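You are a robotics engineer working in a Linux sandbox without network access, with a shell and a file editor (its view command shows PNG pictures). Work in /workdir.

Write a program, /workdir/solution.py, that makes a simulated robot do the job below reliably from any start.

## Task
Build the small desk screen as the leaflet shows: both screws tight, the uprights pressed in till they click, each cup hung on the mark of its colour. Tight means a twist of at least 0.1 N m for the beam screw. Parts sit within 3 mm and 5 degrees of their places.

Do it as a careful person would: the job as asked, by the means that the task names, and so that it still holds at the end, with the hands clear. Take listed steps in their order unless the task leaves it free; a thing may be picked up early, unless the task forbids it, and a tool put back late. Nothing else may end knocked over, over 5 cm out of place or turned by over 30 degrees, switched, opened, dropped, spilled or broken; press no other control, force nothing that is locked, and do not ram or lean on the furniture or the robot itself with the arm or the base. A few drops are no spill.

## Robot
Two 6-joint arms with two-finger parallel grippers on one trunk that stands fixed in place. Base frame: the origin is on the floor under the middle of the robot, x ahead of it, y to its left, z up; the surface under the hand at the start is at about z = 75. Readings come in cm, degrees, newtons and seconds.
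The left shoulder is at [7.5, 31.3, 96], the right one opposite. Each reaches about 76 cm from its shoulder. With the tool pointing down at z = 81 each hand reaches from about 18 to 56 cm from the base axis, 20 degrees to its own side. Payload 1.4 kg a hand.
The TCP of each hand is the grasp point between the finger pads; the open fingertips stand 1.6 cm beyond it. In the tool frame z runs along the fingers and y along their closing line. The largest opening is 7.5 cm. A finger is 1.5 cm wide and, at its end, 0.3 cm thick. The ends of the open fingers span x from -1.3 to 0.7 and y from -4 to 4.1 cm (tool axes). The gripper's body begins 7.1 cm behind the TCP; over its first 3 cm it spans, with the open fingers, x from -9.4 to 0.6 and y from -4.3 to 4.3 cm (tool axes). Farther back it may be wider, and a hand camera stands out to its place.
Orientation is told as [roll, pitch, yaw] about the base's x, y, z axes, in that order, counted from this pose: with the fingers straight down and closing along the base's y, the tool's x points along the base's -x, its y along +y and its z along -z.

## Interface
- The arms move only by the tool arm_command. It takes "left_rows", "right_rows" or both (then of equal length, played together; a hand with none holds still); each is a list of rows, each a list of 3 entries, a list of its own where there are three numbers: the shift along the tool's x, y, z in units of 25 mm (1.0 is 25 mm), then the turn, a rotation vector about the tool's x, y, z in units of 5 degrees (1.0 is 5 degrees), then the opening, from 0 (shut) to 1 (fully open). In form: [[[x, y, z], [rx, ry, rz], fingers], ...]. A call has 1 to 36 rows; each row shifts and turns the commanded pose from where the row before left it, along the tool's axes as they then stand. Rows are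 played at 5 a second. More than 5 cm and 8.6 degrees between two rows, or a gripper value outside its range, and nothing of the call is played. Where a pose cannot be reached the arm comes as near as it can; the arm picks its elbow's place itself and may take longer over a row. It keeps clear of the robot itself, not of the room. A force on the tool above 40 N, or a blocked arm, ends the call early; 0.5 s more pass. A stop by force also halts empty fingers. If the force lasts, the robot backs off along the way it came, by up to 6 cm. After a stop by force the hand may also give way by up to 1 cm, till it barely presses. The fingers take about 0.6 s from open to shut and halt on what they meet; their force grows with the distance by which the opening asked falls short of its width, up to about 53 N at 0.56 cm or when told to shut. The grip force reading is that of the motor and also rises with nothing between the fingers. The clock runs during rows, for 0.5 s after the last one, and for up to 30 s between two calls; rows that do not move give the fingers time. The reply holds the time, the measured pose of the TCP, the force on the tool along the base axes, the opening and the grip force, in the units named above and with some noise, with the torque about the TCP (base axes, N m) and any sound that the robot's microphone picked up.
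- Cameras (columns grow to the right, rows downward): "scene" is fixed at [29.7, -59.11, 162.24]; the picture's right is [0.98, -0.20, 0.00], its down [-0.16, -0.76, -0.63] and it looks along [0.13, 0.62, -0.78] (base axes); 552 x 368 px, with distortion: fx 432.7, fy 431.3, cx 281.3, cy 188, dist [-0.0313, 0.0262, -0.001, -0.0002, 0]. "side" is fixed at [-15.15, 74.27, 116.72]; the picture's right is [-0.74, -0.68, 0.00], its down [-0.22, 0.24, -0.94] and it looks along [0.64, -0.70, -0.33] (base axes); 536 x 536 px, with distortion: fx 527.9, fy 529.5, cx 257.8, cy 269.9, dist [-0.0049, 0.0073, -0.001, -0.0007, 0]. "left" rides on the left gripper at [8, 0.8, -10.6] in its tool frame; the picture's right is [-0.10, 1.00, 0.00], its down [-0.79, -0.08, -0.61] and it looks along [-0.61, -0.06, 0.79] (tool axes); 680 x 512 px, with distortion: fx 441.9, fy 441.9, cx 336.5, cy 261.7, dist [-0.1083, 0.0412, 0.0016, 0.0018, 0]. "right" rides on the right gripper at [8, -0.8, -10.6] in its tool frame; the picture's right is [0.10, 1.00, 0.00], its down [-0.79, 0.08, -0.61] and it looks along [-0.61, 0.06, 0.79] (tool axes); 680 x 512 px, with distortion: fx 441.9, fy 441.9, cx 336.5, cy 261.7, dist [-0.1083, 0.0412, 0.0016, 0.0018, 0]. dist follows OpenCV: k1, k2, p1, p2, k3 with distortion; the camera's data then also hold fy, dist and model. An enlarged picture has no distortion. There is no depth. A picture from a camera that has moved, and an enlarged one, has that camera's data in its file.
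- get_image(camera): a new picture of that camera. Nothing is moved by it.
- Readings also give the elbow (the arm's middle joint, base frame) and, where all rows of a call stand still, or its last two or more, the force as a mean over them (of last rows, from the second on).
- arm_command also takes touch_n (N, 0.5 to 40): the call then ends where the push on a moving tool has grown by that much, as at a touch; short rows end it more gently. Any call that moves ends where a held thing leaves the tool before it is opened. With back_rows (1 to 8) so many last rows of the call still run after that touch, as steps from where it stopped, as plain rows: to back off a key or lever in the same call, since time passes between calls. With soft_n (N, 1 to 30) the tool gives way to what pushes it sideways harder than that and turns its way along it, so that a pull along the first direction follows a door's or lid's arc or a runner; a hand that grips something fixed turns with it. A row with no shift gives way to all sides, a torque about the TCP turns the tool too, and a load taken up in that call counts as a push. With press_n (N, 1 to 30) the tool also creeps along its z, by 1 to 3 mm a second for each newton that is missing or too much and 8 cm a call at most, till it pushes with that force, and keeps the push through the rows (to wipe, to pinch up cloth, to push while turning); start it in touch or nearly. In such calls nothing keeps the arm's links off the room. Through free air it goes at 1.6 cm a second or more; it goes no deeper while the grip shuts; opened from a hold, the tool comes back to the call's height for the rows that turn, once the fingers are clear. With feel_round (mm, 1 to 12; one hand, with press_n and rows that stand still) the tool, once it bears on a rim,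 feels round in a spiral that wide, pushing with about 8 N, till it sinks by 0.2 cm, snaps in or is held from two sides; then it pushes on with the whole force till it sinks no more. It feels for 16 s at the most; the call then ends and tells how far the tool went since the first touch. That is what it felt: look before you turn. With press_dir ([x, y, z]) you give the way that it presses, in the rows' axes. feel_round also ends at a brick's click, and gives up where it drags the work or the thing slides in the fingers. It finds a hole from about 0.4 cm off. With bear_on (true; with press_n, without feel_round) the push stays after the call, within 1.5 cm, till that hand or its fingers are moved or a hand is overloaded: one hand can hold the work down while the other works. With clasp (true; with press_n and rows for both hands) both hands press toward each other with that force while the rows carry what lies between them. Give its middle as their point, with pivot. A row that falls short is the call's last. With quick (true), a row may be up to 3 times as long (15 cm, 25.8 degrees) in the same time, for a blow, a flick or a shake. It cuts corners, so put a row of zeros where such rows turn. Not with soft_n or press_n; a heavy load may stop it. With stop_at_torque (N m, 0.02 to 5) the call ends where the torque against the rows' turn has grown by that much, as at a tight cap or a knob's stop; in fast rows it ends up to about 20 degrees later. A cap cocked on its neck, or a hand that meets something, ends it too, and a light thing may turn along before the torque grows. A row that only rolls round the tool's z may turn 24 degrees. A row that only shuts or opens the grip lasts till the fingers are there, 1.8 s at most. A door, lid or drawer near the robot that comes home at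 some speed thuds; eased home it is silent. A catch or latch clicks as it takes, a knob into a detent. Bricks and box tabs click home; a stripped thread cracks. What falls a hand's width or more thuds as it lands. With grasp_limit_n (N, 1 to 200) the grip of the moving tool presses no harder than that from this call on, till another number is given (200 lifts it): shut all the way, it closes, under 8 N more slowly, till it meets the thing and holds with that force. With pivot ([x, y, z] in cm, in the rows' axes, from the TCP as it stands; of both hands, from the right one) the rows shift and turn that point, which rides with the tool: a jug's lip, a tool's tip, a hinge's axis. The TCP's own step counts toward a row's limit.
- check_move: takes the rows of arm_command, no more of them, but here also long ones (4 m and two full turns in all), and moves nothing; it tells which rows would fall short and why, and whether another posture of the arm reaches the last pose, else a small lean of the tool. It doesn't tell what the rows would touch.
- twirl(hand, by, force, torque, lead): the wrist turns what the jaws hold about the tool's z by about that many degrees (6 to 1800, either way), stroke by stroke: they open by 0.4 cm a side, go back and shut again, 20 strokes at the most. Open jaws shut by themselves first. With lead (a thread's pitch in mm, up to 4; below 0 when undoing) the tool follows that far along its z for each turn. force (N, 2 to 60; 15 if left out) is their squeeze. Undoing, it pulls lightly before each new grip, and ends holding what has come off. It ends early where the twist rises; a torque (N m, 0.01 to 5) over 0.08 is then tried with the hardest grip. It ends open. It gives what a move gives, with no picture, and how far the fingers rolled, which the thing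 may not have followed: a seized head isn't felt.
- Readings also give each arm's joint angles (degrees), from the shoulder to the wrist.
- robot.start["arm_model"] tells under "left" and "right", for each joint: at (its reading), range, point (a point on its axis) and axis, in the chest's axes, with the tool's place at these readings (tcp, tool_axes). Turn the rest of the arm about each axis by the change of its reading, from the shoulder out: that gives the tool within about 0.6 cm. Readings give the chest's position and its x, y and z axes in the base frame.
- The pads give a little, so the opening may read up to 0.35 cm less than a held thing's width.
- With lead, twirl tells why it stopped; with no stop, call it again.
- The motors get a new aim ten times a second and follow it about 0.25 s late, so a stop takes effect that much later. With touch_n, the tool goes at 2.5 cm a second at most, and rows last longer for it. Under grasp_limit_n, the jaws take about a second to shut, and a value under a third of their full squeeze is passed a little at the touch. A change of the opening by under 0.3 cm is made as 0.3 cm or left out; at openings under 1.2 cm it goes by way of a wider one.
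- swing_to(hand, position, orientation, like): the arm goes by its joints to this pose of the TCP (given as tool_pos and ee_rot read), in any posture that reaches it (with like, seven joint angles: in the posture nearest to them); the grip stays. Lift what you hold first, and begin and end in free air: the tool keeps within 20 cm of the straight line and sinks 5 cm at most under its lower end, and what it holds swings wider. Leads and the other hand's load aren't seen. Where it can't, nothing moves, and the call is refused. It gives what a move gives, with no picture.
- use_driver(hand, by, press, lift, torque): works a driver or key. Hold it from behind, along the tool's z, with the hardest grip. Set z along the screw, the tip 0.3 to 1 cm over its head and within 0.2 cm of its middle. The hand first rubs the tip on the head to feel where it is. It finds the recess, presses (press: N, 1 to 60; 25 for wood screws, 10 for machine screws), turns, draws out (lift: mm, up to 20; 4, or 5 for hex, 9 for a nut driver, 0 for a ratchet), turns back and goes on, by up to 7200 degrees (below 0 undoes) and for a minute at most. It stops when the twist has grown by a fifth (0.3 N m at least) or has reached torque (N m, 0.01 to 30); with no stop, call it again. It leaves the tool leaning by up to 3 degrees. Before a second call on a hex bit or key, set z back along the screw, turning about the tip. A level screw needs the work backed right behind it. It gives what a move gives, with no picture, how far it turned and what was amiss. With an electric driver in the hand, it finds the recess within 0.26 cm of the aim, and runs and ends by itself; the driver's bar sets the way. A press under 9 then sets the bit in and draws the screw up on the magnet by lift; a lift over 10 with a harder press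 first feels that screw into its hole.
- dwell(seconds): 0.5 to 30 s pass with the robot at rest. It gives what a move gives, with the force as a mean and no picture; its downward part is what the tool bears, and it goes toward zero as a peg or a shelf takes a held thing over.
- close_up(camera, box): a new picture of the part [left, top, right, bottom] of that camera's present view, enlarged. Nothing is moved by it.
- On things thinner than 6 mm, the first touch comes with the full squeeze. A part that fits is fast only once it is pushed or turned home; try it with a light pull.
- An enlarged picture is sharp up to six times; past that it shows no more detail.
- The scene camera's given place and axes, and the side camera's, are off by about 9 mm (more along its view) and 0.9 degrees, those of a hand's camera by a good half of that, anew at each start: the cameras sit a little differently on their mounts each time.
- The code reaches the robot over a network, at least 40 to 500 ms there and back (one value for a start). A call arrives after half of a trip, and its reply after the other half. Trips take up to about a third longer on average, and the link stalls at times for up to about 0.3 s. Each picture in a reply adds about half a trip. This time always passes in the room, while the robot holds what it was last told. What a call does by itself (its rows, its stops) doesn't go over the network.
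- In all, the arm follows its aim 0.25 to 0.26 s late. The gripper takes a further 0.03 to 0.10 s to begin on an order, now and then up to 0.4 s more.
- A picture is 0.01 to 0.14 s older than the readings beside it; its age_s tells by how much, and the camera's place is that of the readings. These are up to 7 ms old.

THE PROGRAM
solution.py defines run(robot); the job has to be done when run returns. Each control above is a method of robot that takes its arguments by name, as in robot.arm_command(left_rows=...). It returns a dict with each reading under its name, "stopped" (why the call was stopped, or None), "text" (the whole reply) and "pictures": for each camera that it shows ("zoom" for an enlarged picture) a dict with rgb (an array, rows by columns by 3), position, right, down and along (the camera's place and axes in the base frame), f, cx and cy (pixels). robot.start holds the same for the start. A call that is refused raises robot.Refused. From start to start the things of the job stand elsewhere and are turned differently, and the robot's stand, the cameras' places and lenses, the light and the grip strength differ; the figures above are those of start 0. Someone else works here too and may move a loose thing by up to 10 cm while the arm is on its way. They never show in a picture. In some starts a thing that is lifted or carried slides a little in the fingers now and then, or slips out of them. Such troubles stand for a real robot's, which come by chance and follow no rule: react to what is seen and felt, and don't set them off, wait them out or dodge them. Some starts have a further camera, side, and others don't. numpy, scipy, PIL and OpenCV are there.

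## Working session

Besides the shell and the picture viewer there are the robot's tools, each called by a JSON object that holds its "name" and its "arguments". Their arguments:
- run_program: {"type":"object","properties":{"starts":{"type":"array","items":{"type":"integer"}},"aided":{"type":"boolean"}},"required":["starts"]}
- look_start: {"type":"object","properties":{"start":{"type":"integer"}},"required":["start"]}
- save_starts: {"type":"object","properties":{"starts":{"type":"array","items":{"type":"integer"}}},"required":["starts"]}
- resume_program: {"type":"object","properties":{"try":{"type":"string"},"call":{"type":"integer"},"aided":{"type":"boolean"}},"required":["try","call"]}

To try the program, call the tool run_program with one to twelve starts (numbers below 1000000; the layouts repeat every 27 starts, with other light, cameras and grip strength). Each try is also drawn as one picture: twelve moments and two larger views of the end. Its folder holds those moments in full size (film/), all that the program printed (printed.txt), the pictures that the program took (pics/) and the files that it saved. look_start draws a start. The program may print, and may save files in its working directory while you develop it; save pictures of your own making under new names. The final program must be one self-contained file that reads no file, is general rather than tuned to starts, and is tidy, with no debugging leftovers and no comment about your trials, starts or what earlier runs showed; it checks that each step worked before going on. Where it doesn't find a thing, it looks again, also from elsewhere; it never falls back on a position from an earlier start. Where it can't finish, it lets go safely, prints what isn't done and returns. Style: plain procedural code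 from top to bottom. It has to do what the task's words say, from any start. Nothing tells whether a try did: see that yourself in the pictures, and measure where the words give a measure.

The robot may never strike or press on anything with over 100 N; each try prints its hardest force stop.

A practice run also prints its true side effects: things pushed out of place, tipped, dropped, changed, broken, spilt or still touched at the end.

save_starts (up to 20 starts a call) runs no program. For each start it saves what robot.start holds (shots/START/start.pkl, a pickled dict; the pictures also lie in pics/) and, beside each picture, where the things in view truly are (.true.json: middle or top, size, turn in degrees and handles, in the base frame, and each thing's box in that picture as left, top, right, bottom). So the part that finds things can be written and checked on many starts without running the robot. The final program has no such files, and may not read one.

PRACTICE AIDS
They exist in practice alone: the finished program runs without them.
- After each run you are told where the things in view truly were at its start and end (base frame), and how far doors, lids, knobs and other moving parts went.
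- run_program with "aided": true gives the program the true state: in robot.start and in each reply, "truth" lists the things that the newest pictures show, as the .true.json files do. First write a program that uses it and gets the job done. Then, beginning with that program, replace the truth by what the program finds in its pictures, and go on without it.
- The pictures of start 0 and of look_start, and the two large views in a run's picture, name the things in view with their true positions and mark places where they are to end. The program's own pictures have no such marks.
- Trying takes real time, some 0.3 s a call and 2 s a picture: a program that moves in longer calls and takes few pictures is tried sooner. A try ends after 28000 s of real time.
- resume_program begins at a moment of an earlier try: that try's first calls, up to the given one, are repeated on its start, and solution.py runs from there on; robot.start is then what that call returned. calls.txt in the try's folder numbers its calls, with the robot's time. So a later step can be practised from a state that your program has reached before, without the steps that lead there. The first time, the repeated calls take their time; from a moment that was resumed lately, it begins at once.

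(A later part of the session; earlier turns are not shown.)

```bash
cd /workdir/dev; cat parts.py belief.py kin.py
```

```text
from kin import *
# ---------------------------------------------------------------- the parts of the kit
# Each part has its origin in the middle of the face that it rests on; long parts lie along x.
# The screen's front is on the foot's -y side, and a cup's hook points along the cup's +y.

STUD, POST, MARK = 10.0, 17.2, 10.5
CUPS = {"pen": (2.3, 3.35, 8.9), "clip": (2.5, 3.35, 5.4), "note": (2.9, 3.15, 6.9)}
HOOK, LIP = 2.68, 0.36
SPACERS, SCREWS, UPRIGHTS = ("spacer 1", "spacer 2"), ("screw 1", "screw 2"), ("upright 1", "upright 2")
SLATS = ("brown slat", "beige slat", "teal slat")
FITTINGS = {"screw 1": shift(7.26, -1.5, 3), "screw 2": shift(3.26, -1.5, 3),
            "upright 1": shift(-0.26, 1.5, 2.8), "upright 2": shift(-6.26, 1.5, 2.8)}


def end_patches(colour, near, far, half, z):
    """Patches on the top of a long part: one all along it and one at each end."""
    return [patch(colour, (a, -half, z), (b, half, z)) for a, b in ((-far, far), (-far, -near), (near, far))]


def foot_shape():
    mark = [(-1.3, -2.69, 0.8), (1.3, -2.69, 0.8), (0, -4.62, 0.8)]
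    edges = [rounded_rim((-17, 17), (-5, 5), 1.56, 0.8, Z, 0.13), rounded_rim((-17, 17), (-5, 5), 1.56, 0, -Z, 0.13, 0.3)]
    edges += [line(mark[i], mark[i - 1]) for i in range(3)]
    for x in (-STUD, STUD):
        edges += [rod(x, 0, 0.6, 0.8, 4.6, 0.5), ring((x, 0, 4.79), 0.6, radius=0.16), ring((x, 0, 4.79), 0.29, hole=True)]
    patches = [patch("dark", (-16, -4, 0.8), (16, 4, 0.8)), patch("yellow", (-0.3, -3.7, 0.8), (0.3, -3.0, 0.8), 0.2)]
    return shape([box((-17, -5, 0), (17, 5, 0.8))] + [drum(x, 0, 0.6, 0, 4.8) for x in (-STUD, STUD)], edges, patches)


def spacer_shape():
    edges = [ring((0, 0, 3), 2.6, radius=0.045), ring((0, 0, 0), 2.6, -Z, radius=0.045, weight=0.5), rod(0, 0, 2.6, 0, 3),
             ring((0, 0, 3), 0.75, hole=True)]
    return shape([drum(0, 0, 2.6, 0, 3)], edges, [patch("white", (-1.7, -1.7, 3), (1.7, 1.7, 3))], 0)


def beam_shape():
    low, high = (-19, -2, 0), (19, 2, 2.4)
    holes = [ring((s * x, 0, 2.4), size, hole=True) for s in (-1, 1) for x, size in ((POST, 0.718), (STUD, 0.34))]
    return shape([box(low, high)], [block_edges(low, high, 0.025, 0.4)] + holes, end_patches("grey", 11, 16, 1.5, 2.4), 180)


def screw_shape():
    edges = [ring((0, 0, 0.41), 0.44), ring((0, 0, 0.28), 0.55, weight=0.5), ring((0, 0, 0), 0.55, -Z), rod(0, 0, 0.55, 0, 0.3),
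             rod(0, 0, 0.3, -1.95, 0), ring((0, 0, -2), 0.3, -Z, radius=0.1)]
    solids = [drum(0, 0, 0.55, 0, 0.29), drum(0, 0, 0.43, 0, 0.41), drum(0, 0, 0.29, -2, 0)]
    return shape(solids, edges, [patch("grey", (-0.3, -0.3, 0.4), (0.3, 0.3, 0.4))], 0)


def upright_shape():
    base, peg = ((-1.39, -1.05, 0), (1.39, 1.05, 0.7)), ((-0.67, -0.67, -1.8), (0.67, 0.67, 0))
    flanges = [((-1.39, -1.05, 0.7), (1.39, -0.655, 14)), ((-1.39, 0.655, 0.7), (1.39, 1.05, 14))]
    solids = [box(*block) for block in flanges + [base, peg]] + [box((-0.38, -0.7, 0), (0.38, 0.7, 14.1)), drum(0, 0, 0.4, 14, 15.2)]
    edges = np.vstack([block_edges(*block, 0.015) for block in flanges + [base, peg]])
    edges = [edges[edges[:, 2] < 13.9], rod(0, 0, 0.403, 14.3, 15.15), ring((0, 0, 15.3), 0.403, radius=0.19)]
    edges += [line((a * 0.38, -0.655, 0.7), (a * 0.38, 0.655, 0.7), a * X, Z, weight=0.5) for a in (-1, 1)]
    for a, b in product((-1, 1), repeat=2):
        edges.append(line((a * 0.38, b * 0.655, 0.8), (a * 0.38, b * 0.655, 14), a * X, -b * Y, weight=0.5))
        edges.append(line((-1.39, a * 0.85 + b * 0.2, 14.18), (1.39, a * 0.85 + b * 0.2, 14.18), Z, b * Y, 0.13))
    return shape(solids, edges, [patch("slate", (-0.5, 0, 1), (0.5, 0, 13))], 180)


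def slat_shape(colour):
    low, high = (-16.68, -0.6, 0), (16.68, 0.6, 4.4)
    return shape([box(low, high)], [block_edges(low, high, 0.12, 0.6)], end_patches(colour, 13.5, 16.3, 0.15, 4.4), 180)


def rail_shape():
    low, high = (-19, -1.1, 0), (19, 1.1, 1.4)
    edges = [block_edges(low, high, 0.025, 0.4)] + [ring((x, 0, 1.4), 0.478, hole=True) for x in (-POST, POST)]
    edges += [line((x + side, -1.1, 1.4), (x + side, 1.1, 1.4)) for x in (-MARK, 0, MARK) for side in (-2.2, 2.2)]
    patches = [patch(colour, (x - 1.7, -0.7, 1.4), (x + 1.7, 0.7, 1.4)) for colour, x in (("blue", -MARK), ("yellow", 0), ("red", MARK))]
    return shape([box(low, high)], edges, patches)


def cup_shape(name, colour):
    half, length, top = CUPS[name]
    back, rim = length - HOOK, top - 0.4
    plate, lip = ((-1.5, back - 0.3, rim), (1.5, length, top)), ((-1.5, length - LIP, top - 1.9), (1.5, length, top))
    bumper = (-1.17, back, 0.26), (1.17, back + 0.5, 0.95)
    edges = [rounded_rim((-half, half), (-length, back), 0.51, rim, Z, 0.1),
             rounded_rim((0.3 - half, half - 0.3), (0.3 - length, back - 0.3), 0.36, rim, Z, 0.1, 0.5, True),
             rounded_rim((-half, half), (-length, back), 0.51, 0, -Z, 0.32, 0.4)]
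    edges += [line((s * half, y, 0), (s * half, y, rim), s * X, out, 0.51) for s in (-1, 1) for y, out in ((-length, -Y), (back, Y))]
    for low, high in (plate, lip, bumper):
        rows = block_edges(low, high, 0.02)
        seam = (abs(rows[:, 1] - length + LIP) < 0.05) & (rows[:, 2] > top - 0.1) & (abs(rows[:, 3]) > 0.9)
        edges.append(rows[~seam])
    solids = [box(*plate), box(*lip), box(*bumper), box((0.3 - half, 0.3 - length, 0), (half - 0.3, back - 0.3, 0.4))]
    solids += [box((0.4 - half, y, 0), (half - 0.4, y + 0.28, rim - 0.03)) for y in (-length, back - 0.28)]
    solids += [box((x, 0.4 - length, 0), (x + 0.28, back - 0.4, rim - 0.03)) for x in (-half, half - 0.28)]
    return shape(solids, edges, [patch(colour, (0.8 - half, 0.8 - length, 1), (half - 0.8, back - 0.8, rim)),
                                 patch(colour, (-1, back, top), (1, length - 0.4, top), 0.5)])


def block_shape():
    low, high = (-9.26, -4.02, 0), (9.26, 4.02, 2.2)
    return shape([box(low, high)], [block_edges(low, high, 0.05, 0.4)], [patch("wood", (1.5, -3.5, 2.2), (8.8, 3.5, 2.2))], 180)


SHAPES = {"foot": foot_shape(), "beam": beam_shape(), "rail": rail_shape(), "block": block_shape(),
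          "pen": cup_shape("pen", "blue"), "clip": cup_shape("clip", "yellow"), "note": cup_shape("note", "red"),
          "teal slat": slat_shape("teal"), "brown slat": slat_shape("brown"), "beige slat": slat_shape("beige"),
          "upright 1": upright_shape(), "upright 2": upright_shape(), "spacer 1": spacer_shape(), "spacer 2": spacer_shape(),
          "screw 1": screw_shape(), "screw 2": screw_shape()}
REST = [box((-10, -5.5, -0.6), (10, 5.5, 0))] + [box((x - 0.9, -5.5, 0), (x + 0.9, 5.5, 1.4)) for x in (-9, 9)]

# Where each part belongs, in the foot's axes.
SEATS = {"spacer 1": shift(-STUD, 0, 0.8), "spacer 2": shift(STUD, 0, 0.8), "beam": shift(z=3.8),
         "screw 1": shift(-STUD, 0, 6.2), "screw 2": shift(STUD, 0, 6.2), "upright 1": shift(-POST, 0, 6.2), "upright 2": shift(POST, 0, 6.2),
         "brown slat": shift(z=6.9), "beige slat": shift(z=11.3), "teal slat": shift(z=15.7), "rail": shift(z=20.4)}
SEATS.update({name: shift(x, (HOOK + LIP) / 2 - CUPS[name][1], 22.2 - CUPS[name][2]) for name, x in zip(CUPS, (-MARK, 0, MARK))})


def group_shape(base, riders):
    """The shape of a thing together with the parts that stand on it, each at its pose."""
    solids, edges, patches = list(SHAPES[base]["solids"]), [SHAPES[base]["edges"]], list(SHAPES[base]["patches"][:1])
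    for name, T in riders.items():
        part, offset = SHAPES[name], T[:3, 3]
        rows = part["edges"].copy()
        rows[:, :12] = (rows[:, :12].reshape(-1, 4, 3) @ T[:3, :3].T).reshape(-1, 12) + np.r_[offset, np.zeros(9)]
        edges.append(rows)
        solids += [box(low + offset, high + offset, cuts @ shift(*-offset)) for low, high, cuts in part["solids"]]
        patches += [(colour, spots + offset, 0.5) for colour, spots, _ in part["patches"][:1] if np.ptp(spots) > 2]
    return shape(solids, edges, patches, 360 if riders else SHAPES[base]["period"])


def kind_of(name):
    return "slat" if name in SLATS else "cup" if name in CUPS else name.split()[0]
from parts import *
# ---------------------------------------------------------------- what the robot believes
# One Kalman filter holds the errors of both arms and the place of every thing. A place is told
# in the axes of the thing's carrier: the room (None), a hand, or another thing.

PLAY = np.array([0.16, 0.04, 0.03, 0.04, 0.11, 0.1])
SLACK = np.array([0.1, 0.05, 0.06, 0.09, 0.09, 0.09])
ARM_DOUBT = {"offset": [0.3, 0.5, 0.5, 1.8, 1.8, 2.2], "base": [0.9, 0.4, 0.2, 0.2, 0.45, 0.1],
             "mount": [0.36, 0.36, 0.48, 0.3, 0.3, 0.3], "slack": SLACK}
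KEYS = [(hand, part) for hand in HANDS for part in ARM_DOUBT] + list(SHAPES) + ["group"]
SLOT = {key: slice(6 * i, 6 * i + 6) for i, key in enumerate(KEYS)}
COVER = np.zeros((6 * len(KEYS), 6 * len(KEYS)))
ARM, PLACE, CARRIER = {}, {}, {}
RANDOM = np.random.default_rng(1)


def read_joints(reply, hand):
    """The joint angles of a reply, sharpened by its finer reading of the tool's pose."""
    roll, pitch, yaw = reply[hand + "_ee_rot"]
    tool = pose(turn(Z, yaw) @ turn(Y, pitch) @ turn(X, roll) @ DOWN, reply[hand + "_tool_pos"])
    q, side = reply[hand + "_joint angles"], SIDE[hand]
    angles = np.array([-side * q[0], q[1], q[3], q[4], side * (q[5] - 90), side * q[6]])
    frames = link_frames(hand, angles)
    rates, weight = joint_rates(frames, frames[6]), 1 / np.repeat([0.012, 0.05], 3) ** 2
    return angles + np.linalg.solve(rates.T @ (rates * weight[:, None]) + np.eye(6) / 0.04 ** 2, rates.T @ (weight * gap(frames[6], tool)))


def joint_rates(frames, T):
    """How frame T moves, in its own axes, for one degree of each joint."""
    return np.array([carry_over(inverse(T) @ frame)[:, 3 + axis] for frame, axis in zip(frames, AXES)]).T


def begin_belief(reply):
    COVER[:] = 0
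    PLACE.clear()
    CARRIER.clear()
    for hand in HANDS:
        ARM[hand] = {"read": read_joints(reply, hand), "width": reply[hand + "_opening"], "play": np.zeros(6),
                     "offset": np.array([0, 0.3, -0.15, 0, 0, 0]), "slack": np.zeros(6),
                     "base": nudge(np.array([0, 0, -0.17, 0, -1, 0])), "mount": camera_mount(hand)}
        for part, doubt in ARM_DOUBT.items():
            loosen((hand, part), doubt)


def arm_base(hand):
    return shift(*BASE[hand]) @ ARM[hand]["base"] @ shift(*-BASE[hand])


def arm_frames(hand, read=None):
    """Where the links and the tool truly are at these joint readings."""
    arm = ARM[hand]
    read = arm["read"] if read is None else read
    frames = link_frames(hand, read + arm["offset"] + arm["slack"] + arm["play"] + sag(hand, read))
    return [arm_base(hand) @ frame for frame in frames]


def reading_for(hand, T):
    """The joint readings at which the tool truly is at T, and the degrees of room that the joints have there."""
    arm = ARM[hand]
    angles, stretch = joints_for(hand, inverse(arm_base(hand)) @ T)
    angles = angles - arm["offset"] - arm["slack"] - arm["play"]
    read = angles - sag(hand, angles - sag(hand, angles))
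    return read, np.minimum(np.minimum(read - LOWEST, HIGHEST - read).min(-1), 15 * stretch)


def arm_has_moved(hand, read):
    """Take a new reading; the links lag in their play, and what was learnt of this posture fades."""
    arm, slot = ARM[hand], SLOT[hand, "slack"]
    change = read - arm["read"]
    arm["read"], arm["play"] = read, np.clip(arm["play"] - change, -PLAY, PLAY)
    kept = np.exp(-abs(change).max() / 10 - np.minimum(abs(change), 0.5) * 10 * PLAY)
    arm["slack"] = arm["slack"] * kept
    COVER[slot] *= kept[:, None]
    COVER[:, slot] *= kept
    loosen((hand, "slack"), SLACK * np.sqrt(1 - kept ** 2))


def where(key):
    """The pose of a thing or a hand in the room."""
    if key is None or key in HANDS:
        return arm_frames(key)[6] if key else np.eye(4)
    return where(CARRIER[key]) @ PLACE[key]


def camera_pose(hand):
    return where(hand) @ ARM[hand]["mount"]


def error_rates(key):
    """How a thing or a hand moves, in the room's axes, with each of the filter's errors."""
    rates = np.zeros((6, len(COVER)))
    if key in HANDS:
        rates[:, SLOT[key, "offset"]] = rates[:, SLOT[key, "slack"]] = joint_rates(arm_frames(key), np.eye(4))
        rates[:, SLOT[key, "base"]] = carry_over(shift(*BASE[key]) @ ARM[key]["base"])
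    elif key:
        rates = error_rates(CARRIER[key])
        rates[:, SLOT[key]] = carry_over(where(key))
    return rates


def relative_rates(name, carrier):
    return carry_over(inverse(where(name))) @ (error_rates(name) - error_rates(carrier))


def loosen(key, doubt):
    COVER[SLOT[key], SLOT[key]] += np.diag(np.square(doubt))


def loosen_arms(degrees):
    for hand in HANDS:
        loosen((hand, "slack"), np.full(6, degrees))


def flat_slip(name, slide, twist):
    """The covariance of a thing's sliding and turning on what it stands on."""
    spread = np.kron(np.eye(2), where(name)[:3, :3].T) * [slide, slide, 0.01, 0.02, 0.02, twist]
    return spread @ spread.T


def grip_slip(name, slide, twist):
    """The covariance of a thing's sliding and turning between the fingers."""
    spread = carry_over(inverse(PLACE[name])) * [slide, slide / 5, slide, twist / 3, twist, twist / 5]
    return spread @ spread.T


def loosen_flat(name, slide, twist):
    COVER[SLOT[name], SLOT[name]] += flat_slip(name, slide, twist)


def loosen_grip(name, slide, twist):
    COVER[SLOT[name], SLOT[name]] += grip_slip(name, slide, twist)


def forget(name):
    COVER[SLOT[name]] = COVER[:, SLOT[name]] = 0
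    PLACE.pop(name, None)
    CARRIER.pop(name, None)


def believe(name, carrier, place, doubt):
    forget(name)
    PLACE[name], CARRIER[name] = place, carrier
    loosen(name, doubt)


def attach(name, carrier):
    """From now on the thing rides with another carrier."""
    rates = relative_rates(name, carrier)
    PLACE[name], CARRIER[name] = inverse(where(carrier)) @ where(name), carrier
    COVER[SLOT[name]] = rates @ COVER
    COVER[:, SLOT[name]] = COVER @ rates.T


def relabel(name, likeness):
    """Give a thing other axes, in which it looks the same."""
    rates, PLACE[name] = carry_over(inverse(likeness)), PLACE[name] @ likeness
    COVER[SLOT[name]] = rates @ COVER[SLOT[name]]
    COVER[:, SLOT[name]] = COVER[:, SLOT[name]] @ rates.T


def learn(rates, matrix, vector):
    """Take in a measurement, given as information about the motion that these rates describe."""
    spread = COVER @ rates.T
    gain = spread @ np.linalg.inv(np.eye(6) + matrix @ rates @ spread)
    change = gain @ vector
    COVER[:] -= gain @ matrix @ spread.T
    COVER[:] = (COVER + COVER.T) / 2
    for name in PLACE:
        PLACE[name] = PLACE[name] @ nudge(change[SLOT[name]])
    for hand, arm in ARM.items():
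        for part in ("offset", "slack"):
            arm[part] = arm[part] + change[SLOT[hand, part]]
        for part in ("base", "mount"):
            arm[part] = arm[part] @ nudge(change[SLOT[hand, part]])


def suppose(name, carrier, place, doubt):
    """Take in that a thing is near this place on a carrier, as its fit or its support demands."""
    matrix = np.diag(1 / np.square(doubt))
    learn(relative_rates(name, carrier), matrix, matrix @ gap(where(name), where(carrier) @ place))


def riders_of(name):
    return {other: PLACE[other] for other in PLACE if CARRIER[other] == name}


def held_by(hand):
    return next(iter(riders_of(hand)), None)
from see import *
# ---------------------------------------------------------------- the arms' geometry

BASE = {"left": np.array([6.0, 30.0, 96.0]), "right": np.array([6.0, -30.0, 96.0])}
LINKS = np.array([[0, 0, 0], [2, 0, 0], [0, 0, 26.4], [24.5, 0, 6], [0, 0, -7.4], [0, 0, 0]])
AXES = [2, 1, 1, 1, 0, 2]
ZEROS = np.array([0, 0, 90, 90, 0, 0])
FLANGE = pose(DOWN, (-4.4, 0, -16.63))
LOWEST = np.array([-140, -80, 0, -88, -88, -118])
HIGHEST = np.array([140, 118, 160, 88, 88, 118])
MASSES = [(1, (0, 0, 13), 1.0), (2, (14, 0, 5), 0.9), (3, (0, 0, -5), 0.4), (4, (0, 0, 0), 0.3), (6, (-3, 0, -9), 0.8)]
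GIVE = [0, 0.04, 0.08, 0.37, 0.71]
FINGER_EDGES = [(-1, [(0.666, 0.388, 1.322), (0.691, 0.803, -1.14), (0.705, 2.542, -5.354), (0.683, 2.561, -6.247)]),
                (-1, [(0.527, 0.073, 1.668), (-0.675, 0.028, 1.452), (-4.519, 0.225, -2.992)]),
                (1, [(0.654, 0.277, 1.41), (0.682, 0.712, -1.135), (0.669, 2.31, -4.931), (0.425, 2.485, -6.505)]),
                (1, [(0.344, -0.044, 1.906), (-1.248, -0.071, 0.695), (-4.667, 0.158, -3.113)]),
                (1, [(0.747, -3.091, -6.349), (0.679, 2.467, -6.29)])]
FINGER_WAIST = [(0.7, 0, -1.14), (0.7, 0.78, -1.14), (-2.9, 0, -1.14), (-2.9, 0.4, -1.14)]
FINGER_TIP = [(0.68, 0, 1.65), (-0.75, 0, 1.65), (0.68, 0.33, 1.65), (-0.75, 0.3, 1.65)]
FINGER_ROOT = [(0.7, 0, -6.3), (0.7, 2.55, -5.2), (0.7, 2.55, -6.3), (-9.4, 0, -6.3), (-9.4, 0.5, -6.3), (-7.5, 0, -5.3)]
FINGER_PIECES = {side: [hull(np.array(FINGER_WAIST + end) * [1, side, 1], 0.1) for end in (FINGER_TIP, FINGER_ROOT)] for side in (-1, 1)}
FINGER_SPHERES = [(0.5, 1.47, 0.17), (-0.6, 1.47, 0.17), (0.45, 0.5, 0.26), (-0.5, 0.5, 0.24), (-1.35, 0.5, 0.22),
                  (0.35, -0.8, 0.37), (-1, -0.8, 0.33), (-2.3, -0.8, 0.3), (0.1, -2.4, 0.65), (-1.9, -2.4, 0.5),
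                  (-3.6, -2.4, 0.4), (-0.2, -4.1, 1.0), (-3, -4.1, 0.8), (-5.3, -4.1, 0.6), (-0.5, -5.6, 1.3),
                  (-3.5, -5.6, 1.0), (-6.3, -5.6, 0.9), (-8.7, -5.8, 0.7)]
ARM_SPHERES = ([(6, x, y, -8.2, 1.9) for x in (-1.2, -4.4, -7.6) for y in (-2.8, 0, 2.8)]
               + [(6, -4.4, 0, -12, 3.5), (6, -4.4, 0, -16.6, 3.5), (6, 2, 0, -12, 1), (6, 5, 0, -12, 1.2), (6, 8.7, 0, -11.6, 2.4)]
               + [(3, 0, 0, 0, 4), (3, 0, 0, -4, 3.5), (3, 6.5, 0, -7.4, 4.2), (2, 0, 0, 0, 5)]
               + [(2, x, 0, 6, 3) for x in (2, 6, 10, 14, 18, 21)] + [(1, 0, 0, z, 3.5) for z in (4, 10, 16, 21)])


def link_frames(hand, angles):
    """The frames of the six joints and of the tool, for any number of sets of joint angles."""
    angles = np.radians(np.asarray(angles, float) - ZEROS)
    T, frames = pose(p=BASE[hand]), []
    for j, axis in enumerate(AXES):
        step = np.zeros(angles.shape[:-1] + (4, 4)) + pose(p=LINKS[j])
        u, v, c, s = (axis + 1) % 3, (axis + 2) % 3, np.cos(angles[..., j]), np.sin(angles[..., j])
        step[..., u, u], step[..., u, v], step[..., v, u], step[..., v, v] = c, -s, s, c
        T = T @ step
        frames.append(T)
    return frames + [T @ FLANGE]


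def joints_for(hand, T):
    """Joint angles that put the tool at T (any number of poses), and how far the arm is from stretched."""
    x, z = T[..., :3, 0], T[..., :3, 2]
    wrist = T[..., :3, 3] - 16.63 * z - 4.4 * x - BASE[hand]
    first = np.arctan2(wrist[..., 1], wrist[..., 0])
    out = np.stack([np.cos(first), np.sin(first), 0 * first], -1)
    side = np.cross(Z, out)
    pitch = np.arctan2(-(z * out).sum(-1), -z[..., 2])
    reach, rise = (wrist * out).sum(-1) - 2 + 7.4 * np.sin(pitch), wrist[..., 2] + 7.4 * np.cos(pitch)
    upper, fore, span = 26.4, np.hypot(24.5, 6), np.hypot(reach, rise)
    bend = np.arccos(np.clip((span ** 2 - upper ** 2 - fore ** 2) / (2 * upper * fore), -1, 1))
    second = np.arctan2(reach, rise) - np.arctan2(fore * np.sin(bend), upper + fore * np.cos(bend))
    third = bend + np.arctan2(6, 24.5)
    fifth = np.arcsin(np.clip((z * side).sum(-1), -1, 1))
    axle = out * np.cos(pitch)[..., None] - Z * np.sin(pitch)[..., None]
    sixth = np.arctan2((np.cross(axle, x) * z).sum(-1), -(axle * x).sum(-1))
    angles = np.degrees(np.stack([first, second, third, pitch + np.pi - second - third, fifth, sixth], -1))
    return angles, upper + fore - span


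def sag(hand, angles):
    """How far the links hang below what the motors read, by their own weight."""
    frames, droop = link_frames(hand, angles), np.zeros(np.shape(angles))
    for link, point, mass in MASSES:
        place = frames[link][..., :3, :] @ np.r_[point, 1]
        for j in range(1, min(link + 1, 5)):
            lever = np.cross(Z, place - frames[j][..., :3, 3])
            droop[..., j] += GIVE[j] * 0.0981 * mass * (lever * frames[j][..., :3, AXES[j]]).sum(-1)
    return droop


def camera_mount(hand):
    along = unit(np.array([-0.6093, -0.0598 * SIDE[hand], 0.7907]))
    right = np.array([-0.0976 * SIDE[hand], 0.9952, 0])
    right = unit(right - along * (right @ along))
    return pose(np.c_[right, np.cross(along, right), along], (7.955, 0.782 * SIDE[hand], -10.63))


def finger_outline(hand, width):
    edges = []
    for side, corners in FINGER_EDGES:
        corners = (np.array(corners) + [0, width / 2, 0]) * [1, side * SIDE[hand], 1]
        edges += [line(a, b, X, X) for a, b in zip(corners, corners[1:])]
    return shape([], edges)


def body_solids(frames, width, with_camera):
    """The parts of an arm that may hide something from a camera."""
    tool = frames[6]
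    solids = [(tool @ shift(y=side * width / 2),) + piece for side in (-1, 1) for piece in FINGER_PIECES[side]]
    solids += [(tool,) + box((-9.4, -6.4, -10.1), (0.85, 6.4, -6.15))]
    if with_camera:
        solids += [(tool,) + drum(-4.4, 0, 3.2, -20, -10), (tool,) + box((-2, -2.6, -13.5), (10.7, 2.6, -9.7)),
                   (frames[3],) + box((-3.5, -3.5, -11), (10, 3.5, 3.5)), (frames[2],) + box((-4, -3, 2), (24, 3, 9))]
    return solids


def body_spheres(frames, width):
    """Centres and radii of spheres that enclose an arm, the more loosely the farther from its fingertips."""
    fingers = [(6, x, side * (width / 2 + r), z, r) for x, z, r in FINGER_SPHERES for side in (-1, 1)]
    table = np.array(fingers + ARM_SPHERES)
    centres = [frames[k][..., None, :3, :3] @ table[table[:, 0] == k, 1:4, None] + frames[k][..., None, :3, 3:] for k in (6, 3, 2, 1)]
    return np.concatenate(centres, -3)[..., 0], table[:, 4] + np.where(table[:, 0] == 6, np.clip(-table[:, 3] / 12, 0, 0.7), 0.8)
```

```bash
cd /workdir/dev; cat find.py survey.py
```

```text
from belief import *
# ---------------------------------------------------------------- finding and following things in pictures
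# A colour is told against the table's: log red over green, log blue over green, log brightness,
# then how far its hue and its brightness may stray.

COLOURS = {"grey": (-0.16, 0.20, 0.12, 0.07, 0.35), "white": (-0.15, 0.23, 0.58, 0.07, 0.3), "dark": (-0.17, 0.27, -0.55, 0.08, 0.6),
           "teal": (-0.69, 0.24, 0, 0.2, 0.7), "brown": (0.13, 0.08, -0.13, 0.06, 0.5), "beige": (-0.09, 0.11, 0.44, 0.06, 0.3),
           "wood": (0.11, -0.11, 0.14, 0.07, 0.4), "blue": (-0.72, 0.77, 0.1, 0.3, 1), "yellow": (0.08, -1.1, 0.2, 0.5, 1),
           "red": (0.9, 0.14, 0.2, 0.35, 1), "slate": (-0.17, 0.25, -0.35, 0.09, 0.9)}
TABLE_TOP = np.array([[17, -55], [82, 68]])
FURNITURE = {"table": box((19, -90, 60), (100, 90, TABLE)), "shelf": box((-40, -70, 60), (14.5, 70, 90.5)),
             "trunk": box((-40, -15, 60), (9, 15, 150)), "leaflet": box((67, -40, TABLE), (95, 11, 108)),
             "screwdriver": box((60, -44, TABLE), (70, -12, 78.3))}
GLIMPSES = {}
FIT_FLOOR = np.diag(np.repeat([0.008, 0.03], 3) ** 2)
END_ON_DOUBT = np.diag(np.square([0.5, 0.02, 0.4, 1, 1.5, 0.1]))


def solids_in_view(hand, skip=()):
    """Everything that may hide something, in the axes of this hand's camera."""
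    solids = [solid for other in HANDS for solid in body_solids(arm_frames(other), ARM[other]["width"], other != hand)]
    for name in PLACE:
        if name not in skip:
            T = where(name)
            solids += [(T,) + solid for solid in SHAPES[name]["solids"]]
    to_camera = inverse(camera_pose(hand))
    return [(to_camera @ solid[0],) + solid[1:] for solid in solids]


def rays_through(view, pixels):
    lens = np.array([[view["f"][0], 0, view["centre"][0]], [0, view["f"][1], view["centre"][1]], [0, 0, 1]])
    flat = cv2.undistortPoints(np.asarray(pixels, float)[:, None, :], lens, view["dist"])[:, 0]
    return np.c_[flat, np.ones(len(flat))]


def points_at_height(camera, rays, height):
    rays = rays @ camera[:3, :3].T
    return camera[:3, 3] + rays * ((height - camera[2, 3]) / np.minimum(rays[:, 2], -0.05))[:, None]


def on_table(points):
    return ((points[..., :2] > TABLE_TOP[0]) & (points[..., :2] < TABLE_TOP[1])).all(-1)


def bare_pixels(hand, view):
    """A mask, at a quarter of the size, of where no known thing stands before the table, and one of the table itself."""
    rows, columns = np.mgrid[2:view["size"][1]:4, 2:view["size"][0]:4]
    camera = camera_pose(hand)
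    points = points_at_height(camera, rays_through(view, np.c_[columns.ravel(), rows.ravel()]), TABLE)
    furniture = [(inverse(camera),) + FURNITURE[key] for key in ("shelf", "leaflet")]
    bare = ~hidden(apply(inverse(camera), points), solids_in_view(hand) + furniture)
    return bare.reshape(rows.shape), (bare & on_table(points)).reshape(rows.shape)


def colour_shades(hand, view):
    """The picture's colours against the table's, at a quarter of the size."""
    level = np.log(cv2.blur(view["smooth"], (3, 3))[2::4, 2::4] + 3)
    shades = np.dstack([level[..., 0] - level[..., 1], level[..., 2] - level[..., 1], level.max(2)])
    table = bare_pixels(hand, view)[1]
    return shades - np.median(shades[table] if table.sum() > 200 else shades.reshape(-1, 3), axis=0)


def colour_match(shades, colour):
    red, blue, bright, hue_room, bright_room = COLOURS[colour]
    miss = (((shades - (red, blue, bright)) / (hue_room, hue_room, bright_room)) ** 2).sum(-1)
    return 1 / (1 + (miss / 2) ** 2)


def quarter_lookup(image, at):
    u, v = np.moveaxis(np.clip(at / 4, 0, np.array(image.shape[1::-1]) - 1).astype(int), -1, 0)
    return image[v, u]


def pose_scores(view, bare, matches, outline, rows, poses, width):
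    """How well edges and colours bear out each of many poses, given in the camera's axes."""
    R, p = poses[:, :3, :3].transpose(0, 2, 1), poses[:, None, :3, 3]
    sight = unit(-p @ poses[:, :3, :3] - rows[:, :3])
    round_side = ~rows[:, 6:9].any(1)
    facing = round_side | (np.maximum((sight * rows[:, 6:9]).sum(-1), (sight * rows[:, 9:12]).sum(-1)) > 0.04)
    out = np.where(round_side[:, None], unit(np.cross(rows[:, 3:6], sight)), unit(rows[:, 6:9] + rows[:, 9:12]))
    points, tangent = (rows[:, :3] + rows[:, 12:13] * out) @ R + p, rows[:, 3:6] @ R
    at = project(view, points)
    along = tangent[..., :2] * points[..., 2:] - points[..., :2] * tangent[..., 2:]
    near = 1 / (1 + (edge_misses(view, at, along[..., ::-1] * [-1, 1]) / width) ** 2)
    shown = ((at > 0) & (at < view["size"])).all(-1) & quarter_lookup(bare, at)
    weight = facing * abs(rows[:, 13])
    edge_score = (np.where(shown, near, 0.35) * weight).sum(1) / weight.sum(1)
    colour_score = 0
    for colour, spots, share in outline["patches"]:
        at = project(view, spots @ R + p)
        shown = ((at > 0) & (at < view["size"])).all(-1) & quarter_lookup(bare, at)
        colour_score += share * np.where(shown, quarter_lookup(matches[colour], at), 0.3).mean(1)
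    return edge_score * colour_score / sum(share for _, _, share in outline["patches"])


def likely_places(hand, view, shades, bare, name, rest):
    """The best few places for a thing that lies as the pose rest says, but anywhere and turned any way."""
    outline, camera = SHAPES[name], camera_pose(hand)
    matches = {colour: colour_match(shades, colour) * bare for colour, _, _ in outline["patches"]}
    colour, spots, _ = outline["patches"][0]
    pixels = np.argwhere(matches[colour] > 0.5)[:, ::-1] * 4 + 2
    if len(pixels) < 6:
        return []
    spots = apply(rest, spots[RANDOM.integers(len(spots), size=3000)])
    hits = points_at_height(camera, rays_through(view, pixels[RANDOM.integers(len(pixels), size=3000)]), spots[:, 2])
    yaws = RANDOM.uniform(-180, 180, 3000)
    guesses = np.c_[(hits - (flat_poses(np.c_[0 * hits[:, :2], yaws])[:, :3, :3] @ spots[..., None])[..., 0])[:, :2], yaws]
    guesses = guesses[on_table(guesses)]
    if len(guesses) < 30:
        return []
    rows = outline["edges"][RANDOM.permutation(len(outline["edges"]))[:110]]
    length = np.ptp(apply(rest, rows[:, :3])[:, :2], axis=0).max()
    scores = pose_scores(view, bare, matches, outline, rows[:50], inverse(camera) @ flat_poses(guesses) @ rest, 10)
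    guesses = guesses[np.argsort(-scores)[:24]]
    for stride, width in ((2, 8), (1.5, 6), (1, 5), (0.6, 4), (0.4, 3), (0.2, 3)):
        steps = RANDOM.normal(size=(24, 30, 3)) * RANDOM.uniform(0.1, 1, (24, 30, 3)) * stride * [max(1, length / 12), 1, 120 / length]
        steps[:, 0] = 0
        steps[..., :2] = steps[..., :2] @ flat_poses(guesses)[:, :2, :2].transpose(0, 2, 1)
        tries = guesses[:, None, :] + steps
        scores = pose_scores(view, bare, matches, outline, rows, inverse(camera) @ flat_poses(tries.reshape(-1, 3)) @ rest, width)
        scores = scores.reshape(24, 30)
        guesses, scores = tries[np.arange(24), scores.argmax(1)], scores.max(1)
    best = []
    for k in np.argsort(-scores):
        distinct = all(np.hypot(*(guesses[k] - other)[:2]) > 1.5 or abs(wrap(guesses[k][2] - other[2], outline["period"] or 1)) > 20 for other in best)
        if scores[k] > max(0.2, 0.7 * scores.max()) and distinct:
            best.append(guesses[k])
    trace("   likely", name, scores.max(), best[:3])  #dbg
    return [flat_poses(guess) @ rest for guess in best[:3]]


def camera_rates(hand, name):
    rates = error_rates(hand)
    rates[:, SLOT[hand, "mount"]] = carry_over(camera_pose(hand))
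    return carry_over(inverse(where(name))) @ (error_rates(name) - rates)


def softened(fit, doubt):
    """A fit whose information allows for errors of this covariance, which its pictures don't show."""
    factor = np.linalg.inv(np.eye(6) + fit["matrix"] @ doubt)
    return {**fit, "matrix": factor @ fit["matrix"], "vector": factor @ fit["vector"]}


def fit_outline(views, outline, expected, rates, solids, widening=0, floor=FIT_FLOOR):
    """Fit an outline to the pictures near where the filter expects it, without changing the filter."""
    cover = rates @ COVER @ rates.T + floor + widening
    T = search_pose(views, outline, expected, cover, solids, RANDOM)
    T, matrix, vector, share, count = refine_pose(views, outline, T, expected, cover, solids)
    move = gap(expected, T)
    return softened({"rates": rates, "matrix": matrix, "vector": vector + matrix @ move, "pose": T,
                     "share": share, "count": count, "surprise": move @ np.linalg.solve(cover, move)}, floor)


def fit_thing(hand, views, name, widening=0):
    """Fit a thing, as one piece with the parts that ride on it."""
    riders, expected = riders_of(name), inverse(camera_pose(hand)) @ where(name)
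    fit = fit_outline(views, group_shape(name, riders), expected, camera_rates(hand, name), solids_in_view(hand, [name, *riders]),
                      widening, FIT_FLOOR * (6 if riders else 1))
    return softened(fit, END_ON_DOUBT) if name in SLATS and CARRIER[name] == hand else fit


def colour_fit(hand, view, shades, name, T):
    """For a thing at T (in the camera's axes): how well its worst patch has its colour, and whether all are in plain sight."""
    solids, matches, plain = solids_in_view(hand, [name]), [], True
    for colour, spots, _ in SHAPES[name]["patches"]:
        points = apply(T, spots)
        shown = in_picture(view, points, 8) & ~hidden(points, solids)
        plain &= shown.mean() > 0.7 and unit(points.mean(0)) @ camera_pose(hand)[2, :3] < -0.5
        if shown.mean() > 0.3:
            matches.append(colour_match(quarter_lookup(shades, project(view, points[shown])), colour).mean())
    return min(matches, default=1.0), plain


def follow(hand, views, name, least=0.5, may_slip=False):
    """Correct the filter by what the pictures show of a thing; tells the share of its outline that was there.

    Where it may have slipped, in the fingers or on the table, a clearly better fit farther off is taken.
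    """
    fit = fit_thing(hand, views, name)
    if may_slip and CARRIER[name] in (None, *HANDS) and fit["count"] >= 12 and (fit["share"] < 0.75 or fit["surprise"] > 25):
        slip = grip_slip(name, 0.6, 5) if CARRIER[name] else flat_slip(name, 0.8, 4)
        wide = max((fit_thing(hand, views, name, size * slip) for size in (0.1, 1)), key=lambda trial: trial["share"])
        if wide["count"] >= 20 and wide["share"] > max(0.62, 0.12 + fit["share"] * (fit["surprise"] < 40)):
            trace("  SLIPPED", hand, name, fit["share"], fit["surprise"], wide["share"], gap(inverse(camera_pose(hand)) @ where(name), wide["pose"]))  #dbg
            COVER[SLOT[name], SLOT[name]] += slip
            loosen_arms(0.12)
            fit = wide
    good = fit["count"] >= 12 and fit["share"] >= least and fit["surprise"] < 40
    trace("   follow", hand, name, fit["count"], fit["share"], fit["surprise"], gap(inverse(camera_pose(hand)) @ where(name), fit["pose"]), "" if good else "REJECT") if fit["count"] else 0  #dbg
    if good:
        learn(fit["rates"], fit["matrix"], fit["vector"])
    return fit["share"] if good else 0.0


def follow_fingers(hand, view):
    """The fingers in a hand's own picture tell how its camera sits on the mount."""
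    expected, rates = inverse(ARM[hand]["mount"]), np.zeros((6, len(COVER)))
    rates[:, SLOT[hand, "mount"]] = -carry_over(ARM[hand]["mount"])
    fit = fit_outline([view], finger_outline(hand, ARM[hand]["width"]), expected, rates, [])
    trace("   fingers", hand, fit["count"], fit["share"], fit["surprise"], gap(camera_mount(hand), inverse(fit["pose"])))  #dbg
    if fit["share"] > 0.5:
        fit = softened(fit, 25 * FIT_FLOOR)
        learn(rates, fit["matrix"], fit["vector"])


def discover(hand, view, shades, name, rests):
    """Search a picture for a thing whose place is not known, and believe in it if outline and colours fit.

    A thing that fits but is not all in plain sight is only noted among the glimpses.
    """
    bare, best = bare_pixels(hand, view)[0], (0.55, None, None, False)
    for place in [place for rest in rests for place in likely_places(hand, view, shades, bare, name, rest)]:
        believe(name, None, place, np.zeros(6))
        loosen_flat(name, 2.5, 5)
        rates, sight = camera_rates(hand, name), unit((inverse(place) @ camera_pose(hand))[:3, 3])
        across = np.zeros((6, 6))
        across[:3, :3] = (np.eye(3) - np.outer(sight, sight)) / 0.7 ** 2
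        cover = rates @ COVER @ rates.T + FIT_FLOOR
        fit = fit_thing(hand, [view], name, np.linalg.inv(np.linalg.inv(cover) + across) - cover)
        colour, plain = colour_fit(hand, view, shades, name, fit["pose"])
        merit = fit["share"] * min(1, 0.5 + colour) * (fit["surprise"] < 25) * (fit["count"] >= 10)
        trace("   discover", name, place[:2, 3], yaw_of(place), fit["count"], "share", fit["share"], "colour", colour, plain, fit["surprise"], "merit", merit)  #dbg
        best = max(best, (merit, place, fit, plain and fit["count"] > 20), key=lambda entry: entry[0])
        forget(name)
    merit, place, fit, plain = best
    if plain and merit > 0.7:
        believe(name, None, place, np.zeros(6))
        loosen_flat(name, 2.5, 5)
        learn(fit["rates"], fit["matrix"], fit["vector"])
    elif fit:
        GLIMPSES.setdefault(name, []).append((merit * fit["count"] ** 0.3, place))
from look import *
# ---------------------------------------------------------------- looking for things

LAID_OUT = ["foot", "beam", "rail", *CUPS, *SLATS[::-1], *SPACERS, "group"]
ZONES = [("left", 58, 5), ("right", 38, -14), ("left", 60, 33), ("right", 52, -20), ("left", 35, 30)]
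TUMBLES = {"spacer": [(X, 0), (X, 90)], "screw": [(X, 83)], "upright": [(X, 90), (Y, 90)], "slat": [(X, 90), (X, 0)],
           "beam": [(X, 0), (X, 90)], "rail": [(X, 0), (X, 90), (X, -90), (X, 180)], "cup": [(X, 0), (X, 90), (Y, 90), (Y, -90)]}


def lying_ways(name):
    """The ways in which a part can come to lie on the bare table."""
    turns = [spin(*tumble) for tumble in TUMBLES.get(kind_of(name), [(X, 0)])]
    edges = SHAPES[name]["edges"]
    return [shift(z=TABLE - (apply(T, edges[:, :3])[:, 2] - edges[:, 12] * edges[:, 6:9].any(1)).min()) @ T for T in turns]


def search_from(robot, hand, points, distances, wanted, across=None):
    """Look at these points of the table, follow the known things there and search for the wanted ones."""
    goal = viewpoint(hand, points, distances, 55, across=across, margin=2.2)
    if goal is None or not travel(robot, hand, goal):
        return
    view = take_view(robot, hand)
    for name in riders_of(None):
        follow(hand, [view], name, 0.65)
    shades = colour_shades(hand, view)
    for name, ways in wanted.items():
        if name not in PLACE:
            discover(hand, view, shades, name, ways)
    show(hand, [view])  #dbg


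def zone_points(x, y, depth=9, width=21):
    return [(x + a * depth, y + b * width, TABLE + 2) for a, b in product((-1, 0, 1), repeat=2)]


def nearer_hand(point):
    hand = "left" if point[1] > 0 else "right"
    return OTHER[hand] if held_by(hand) else hand


def seek(robot, wanted, zones, rounds=3):
    """Search the zones for things, given with the ways they may lie, and look closer at whatever was only glimpsed."""
    GLIMPSES.clear()
    for number, (hand, points) in enumerate(rounds * zones):
        if all(name in PLACE for name in wanted):
            break
        search_from(robot, hand, points, (30, 60), wanted, None if number < len(zones) else RANDOM.normal(size=3))
        for name in list(wanted) * ((number + 1) % len(zones) == 0):
            for _, place in sorted(GLIMPSES.pop(name, []), key=lambda glimpse: -glimpse[0])[:2]:
                if name not in PLACE:
                    points = apply(place, 1.15 * outer_points(name))
                    search_from(robot, nearer_hand(place[:3, 3]), points[RANDOM.integers(len(points), size=24)], (22, 55), wanted)
    return all(name in PLACE for name in wanted)


def ungroup(base, riders):
    """Tell a thing and the parts that ride on it apart."""
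    believe(base, "group", np.eye(4), np.zeros(6))
    attach(base, None)
    forget("group")
    for name, place in riders.items():
        believe(name, base, place, [0.05, 0.05, 0.03, 1, 1, 2] if base == "block" else [0.04, 0.04, 0.04, 0.3, 0.3, 0.3])


def table_zones():
    return [(hand, zone_points(x, y)) for hand, x, y in ZONES]


def survey(robot):
    """Find all the parts, keeping above whatever may stand on the table."""
    FIXTURES["unseen"] = (np.eye(4), [box((24, -55, TABLE), (80, 60, 93))])
    for hand in HANDS:
        set_grip(robot, hand, 5)
        follow_fingers(hand, take_view(robot, hand))
        set_grip(robot, hand, 0.5)
    SHAPES["group"] = group_shape("block", FITTINGS)
    if not seek(robot, {name: [shift(z=TABLE + 0.6 * (name in SLATS))] for name in LAID_OUT}, table_zones()):
        return False
    ungroup("block", FITTINGS)
    FIXTURES["rest"] = (sorted(map(where, SLATS), key=lambda T: T[0, 3])[1], REST)
    del FIXTURES["unseen"]
    return True


def find_again(robot, name):
    """Search for a thing that is no longer where it was, together with what rides on it; first near that place."""
    last, riders, ways = where(name), riders_of(name), lying_ways(name)
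    if CARRIER[name] is None and tilt_of(last) < 8 and name != "foot":
        ways = [shift(z=last[2, 3])] + [way for way in ways if abs(way - shift(z=last[2, 3])).max() > 0.2]
    top = max(apply(where(other), outer_points(other))[:, 2].max() for other in [name, *riders])
    points = apply(last, outer_points(name))
    low, high = points.min(0) - 10, points.max(0) + 10
    FIXTURES["unseen"] = (np.eye(4), [box((*low[:2], TABLE), (*high[:2], TABLE + 7 if CARRIER[name] in HANDS else top))])
    for other in [*riders, name]:
        forget(other)
    target = "group" if riders else name
    SHAPES["group"] = group_shape(name, riders)
    near = zone_points(*last[:2, 3], *(high - low)[:2] / 3)
    zones = [(hand, near) for hand in (nearer_hand(last[:3, 3]), nearer_hand(last[:3, 3] + 20 * Y))]
    trace("FIND AGAIN", name, last[:3, 3])  #dbg
    for hand in HANDS:
        if not held_by(hand):
            set_grip(robot, hand, 0.5)
    found = seek(robot, {target: ways}, zones[:1], 2) or seek(robot, {target: ways}, zones[1:] + table_zones(), 2)
    if found and riders:
        ungroup(name, riders)
    del FIXTURES["unseen"]
    trace("FOUND", name, found, *([where(name)[:3, 3], tilt_of(where(name)), against_truth()] if found else []))  #dbg
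    return found
```

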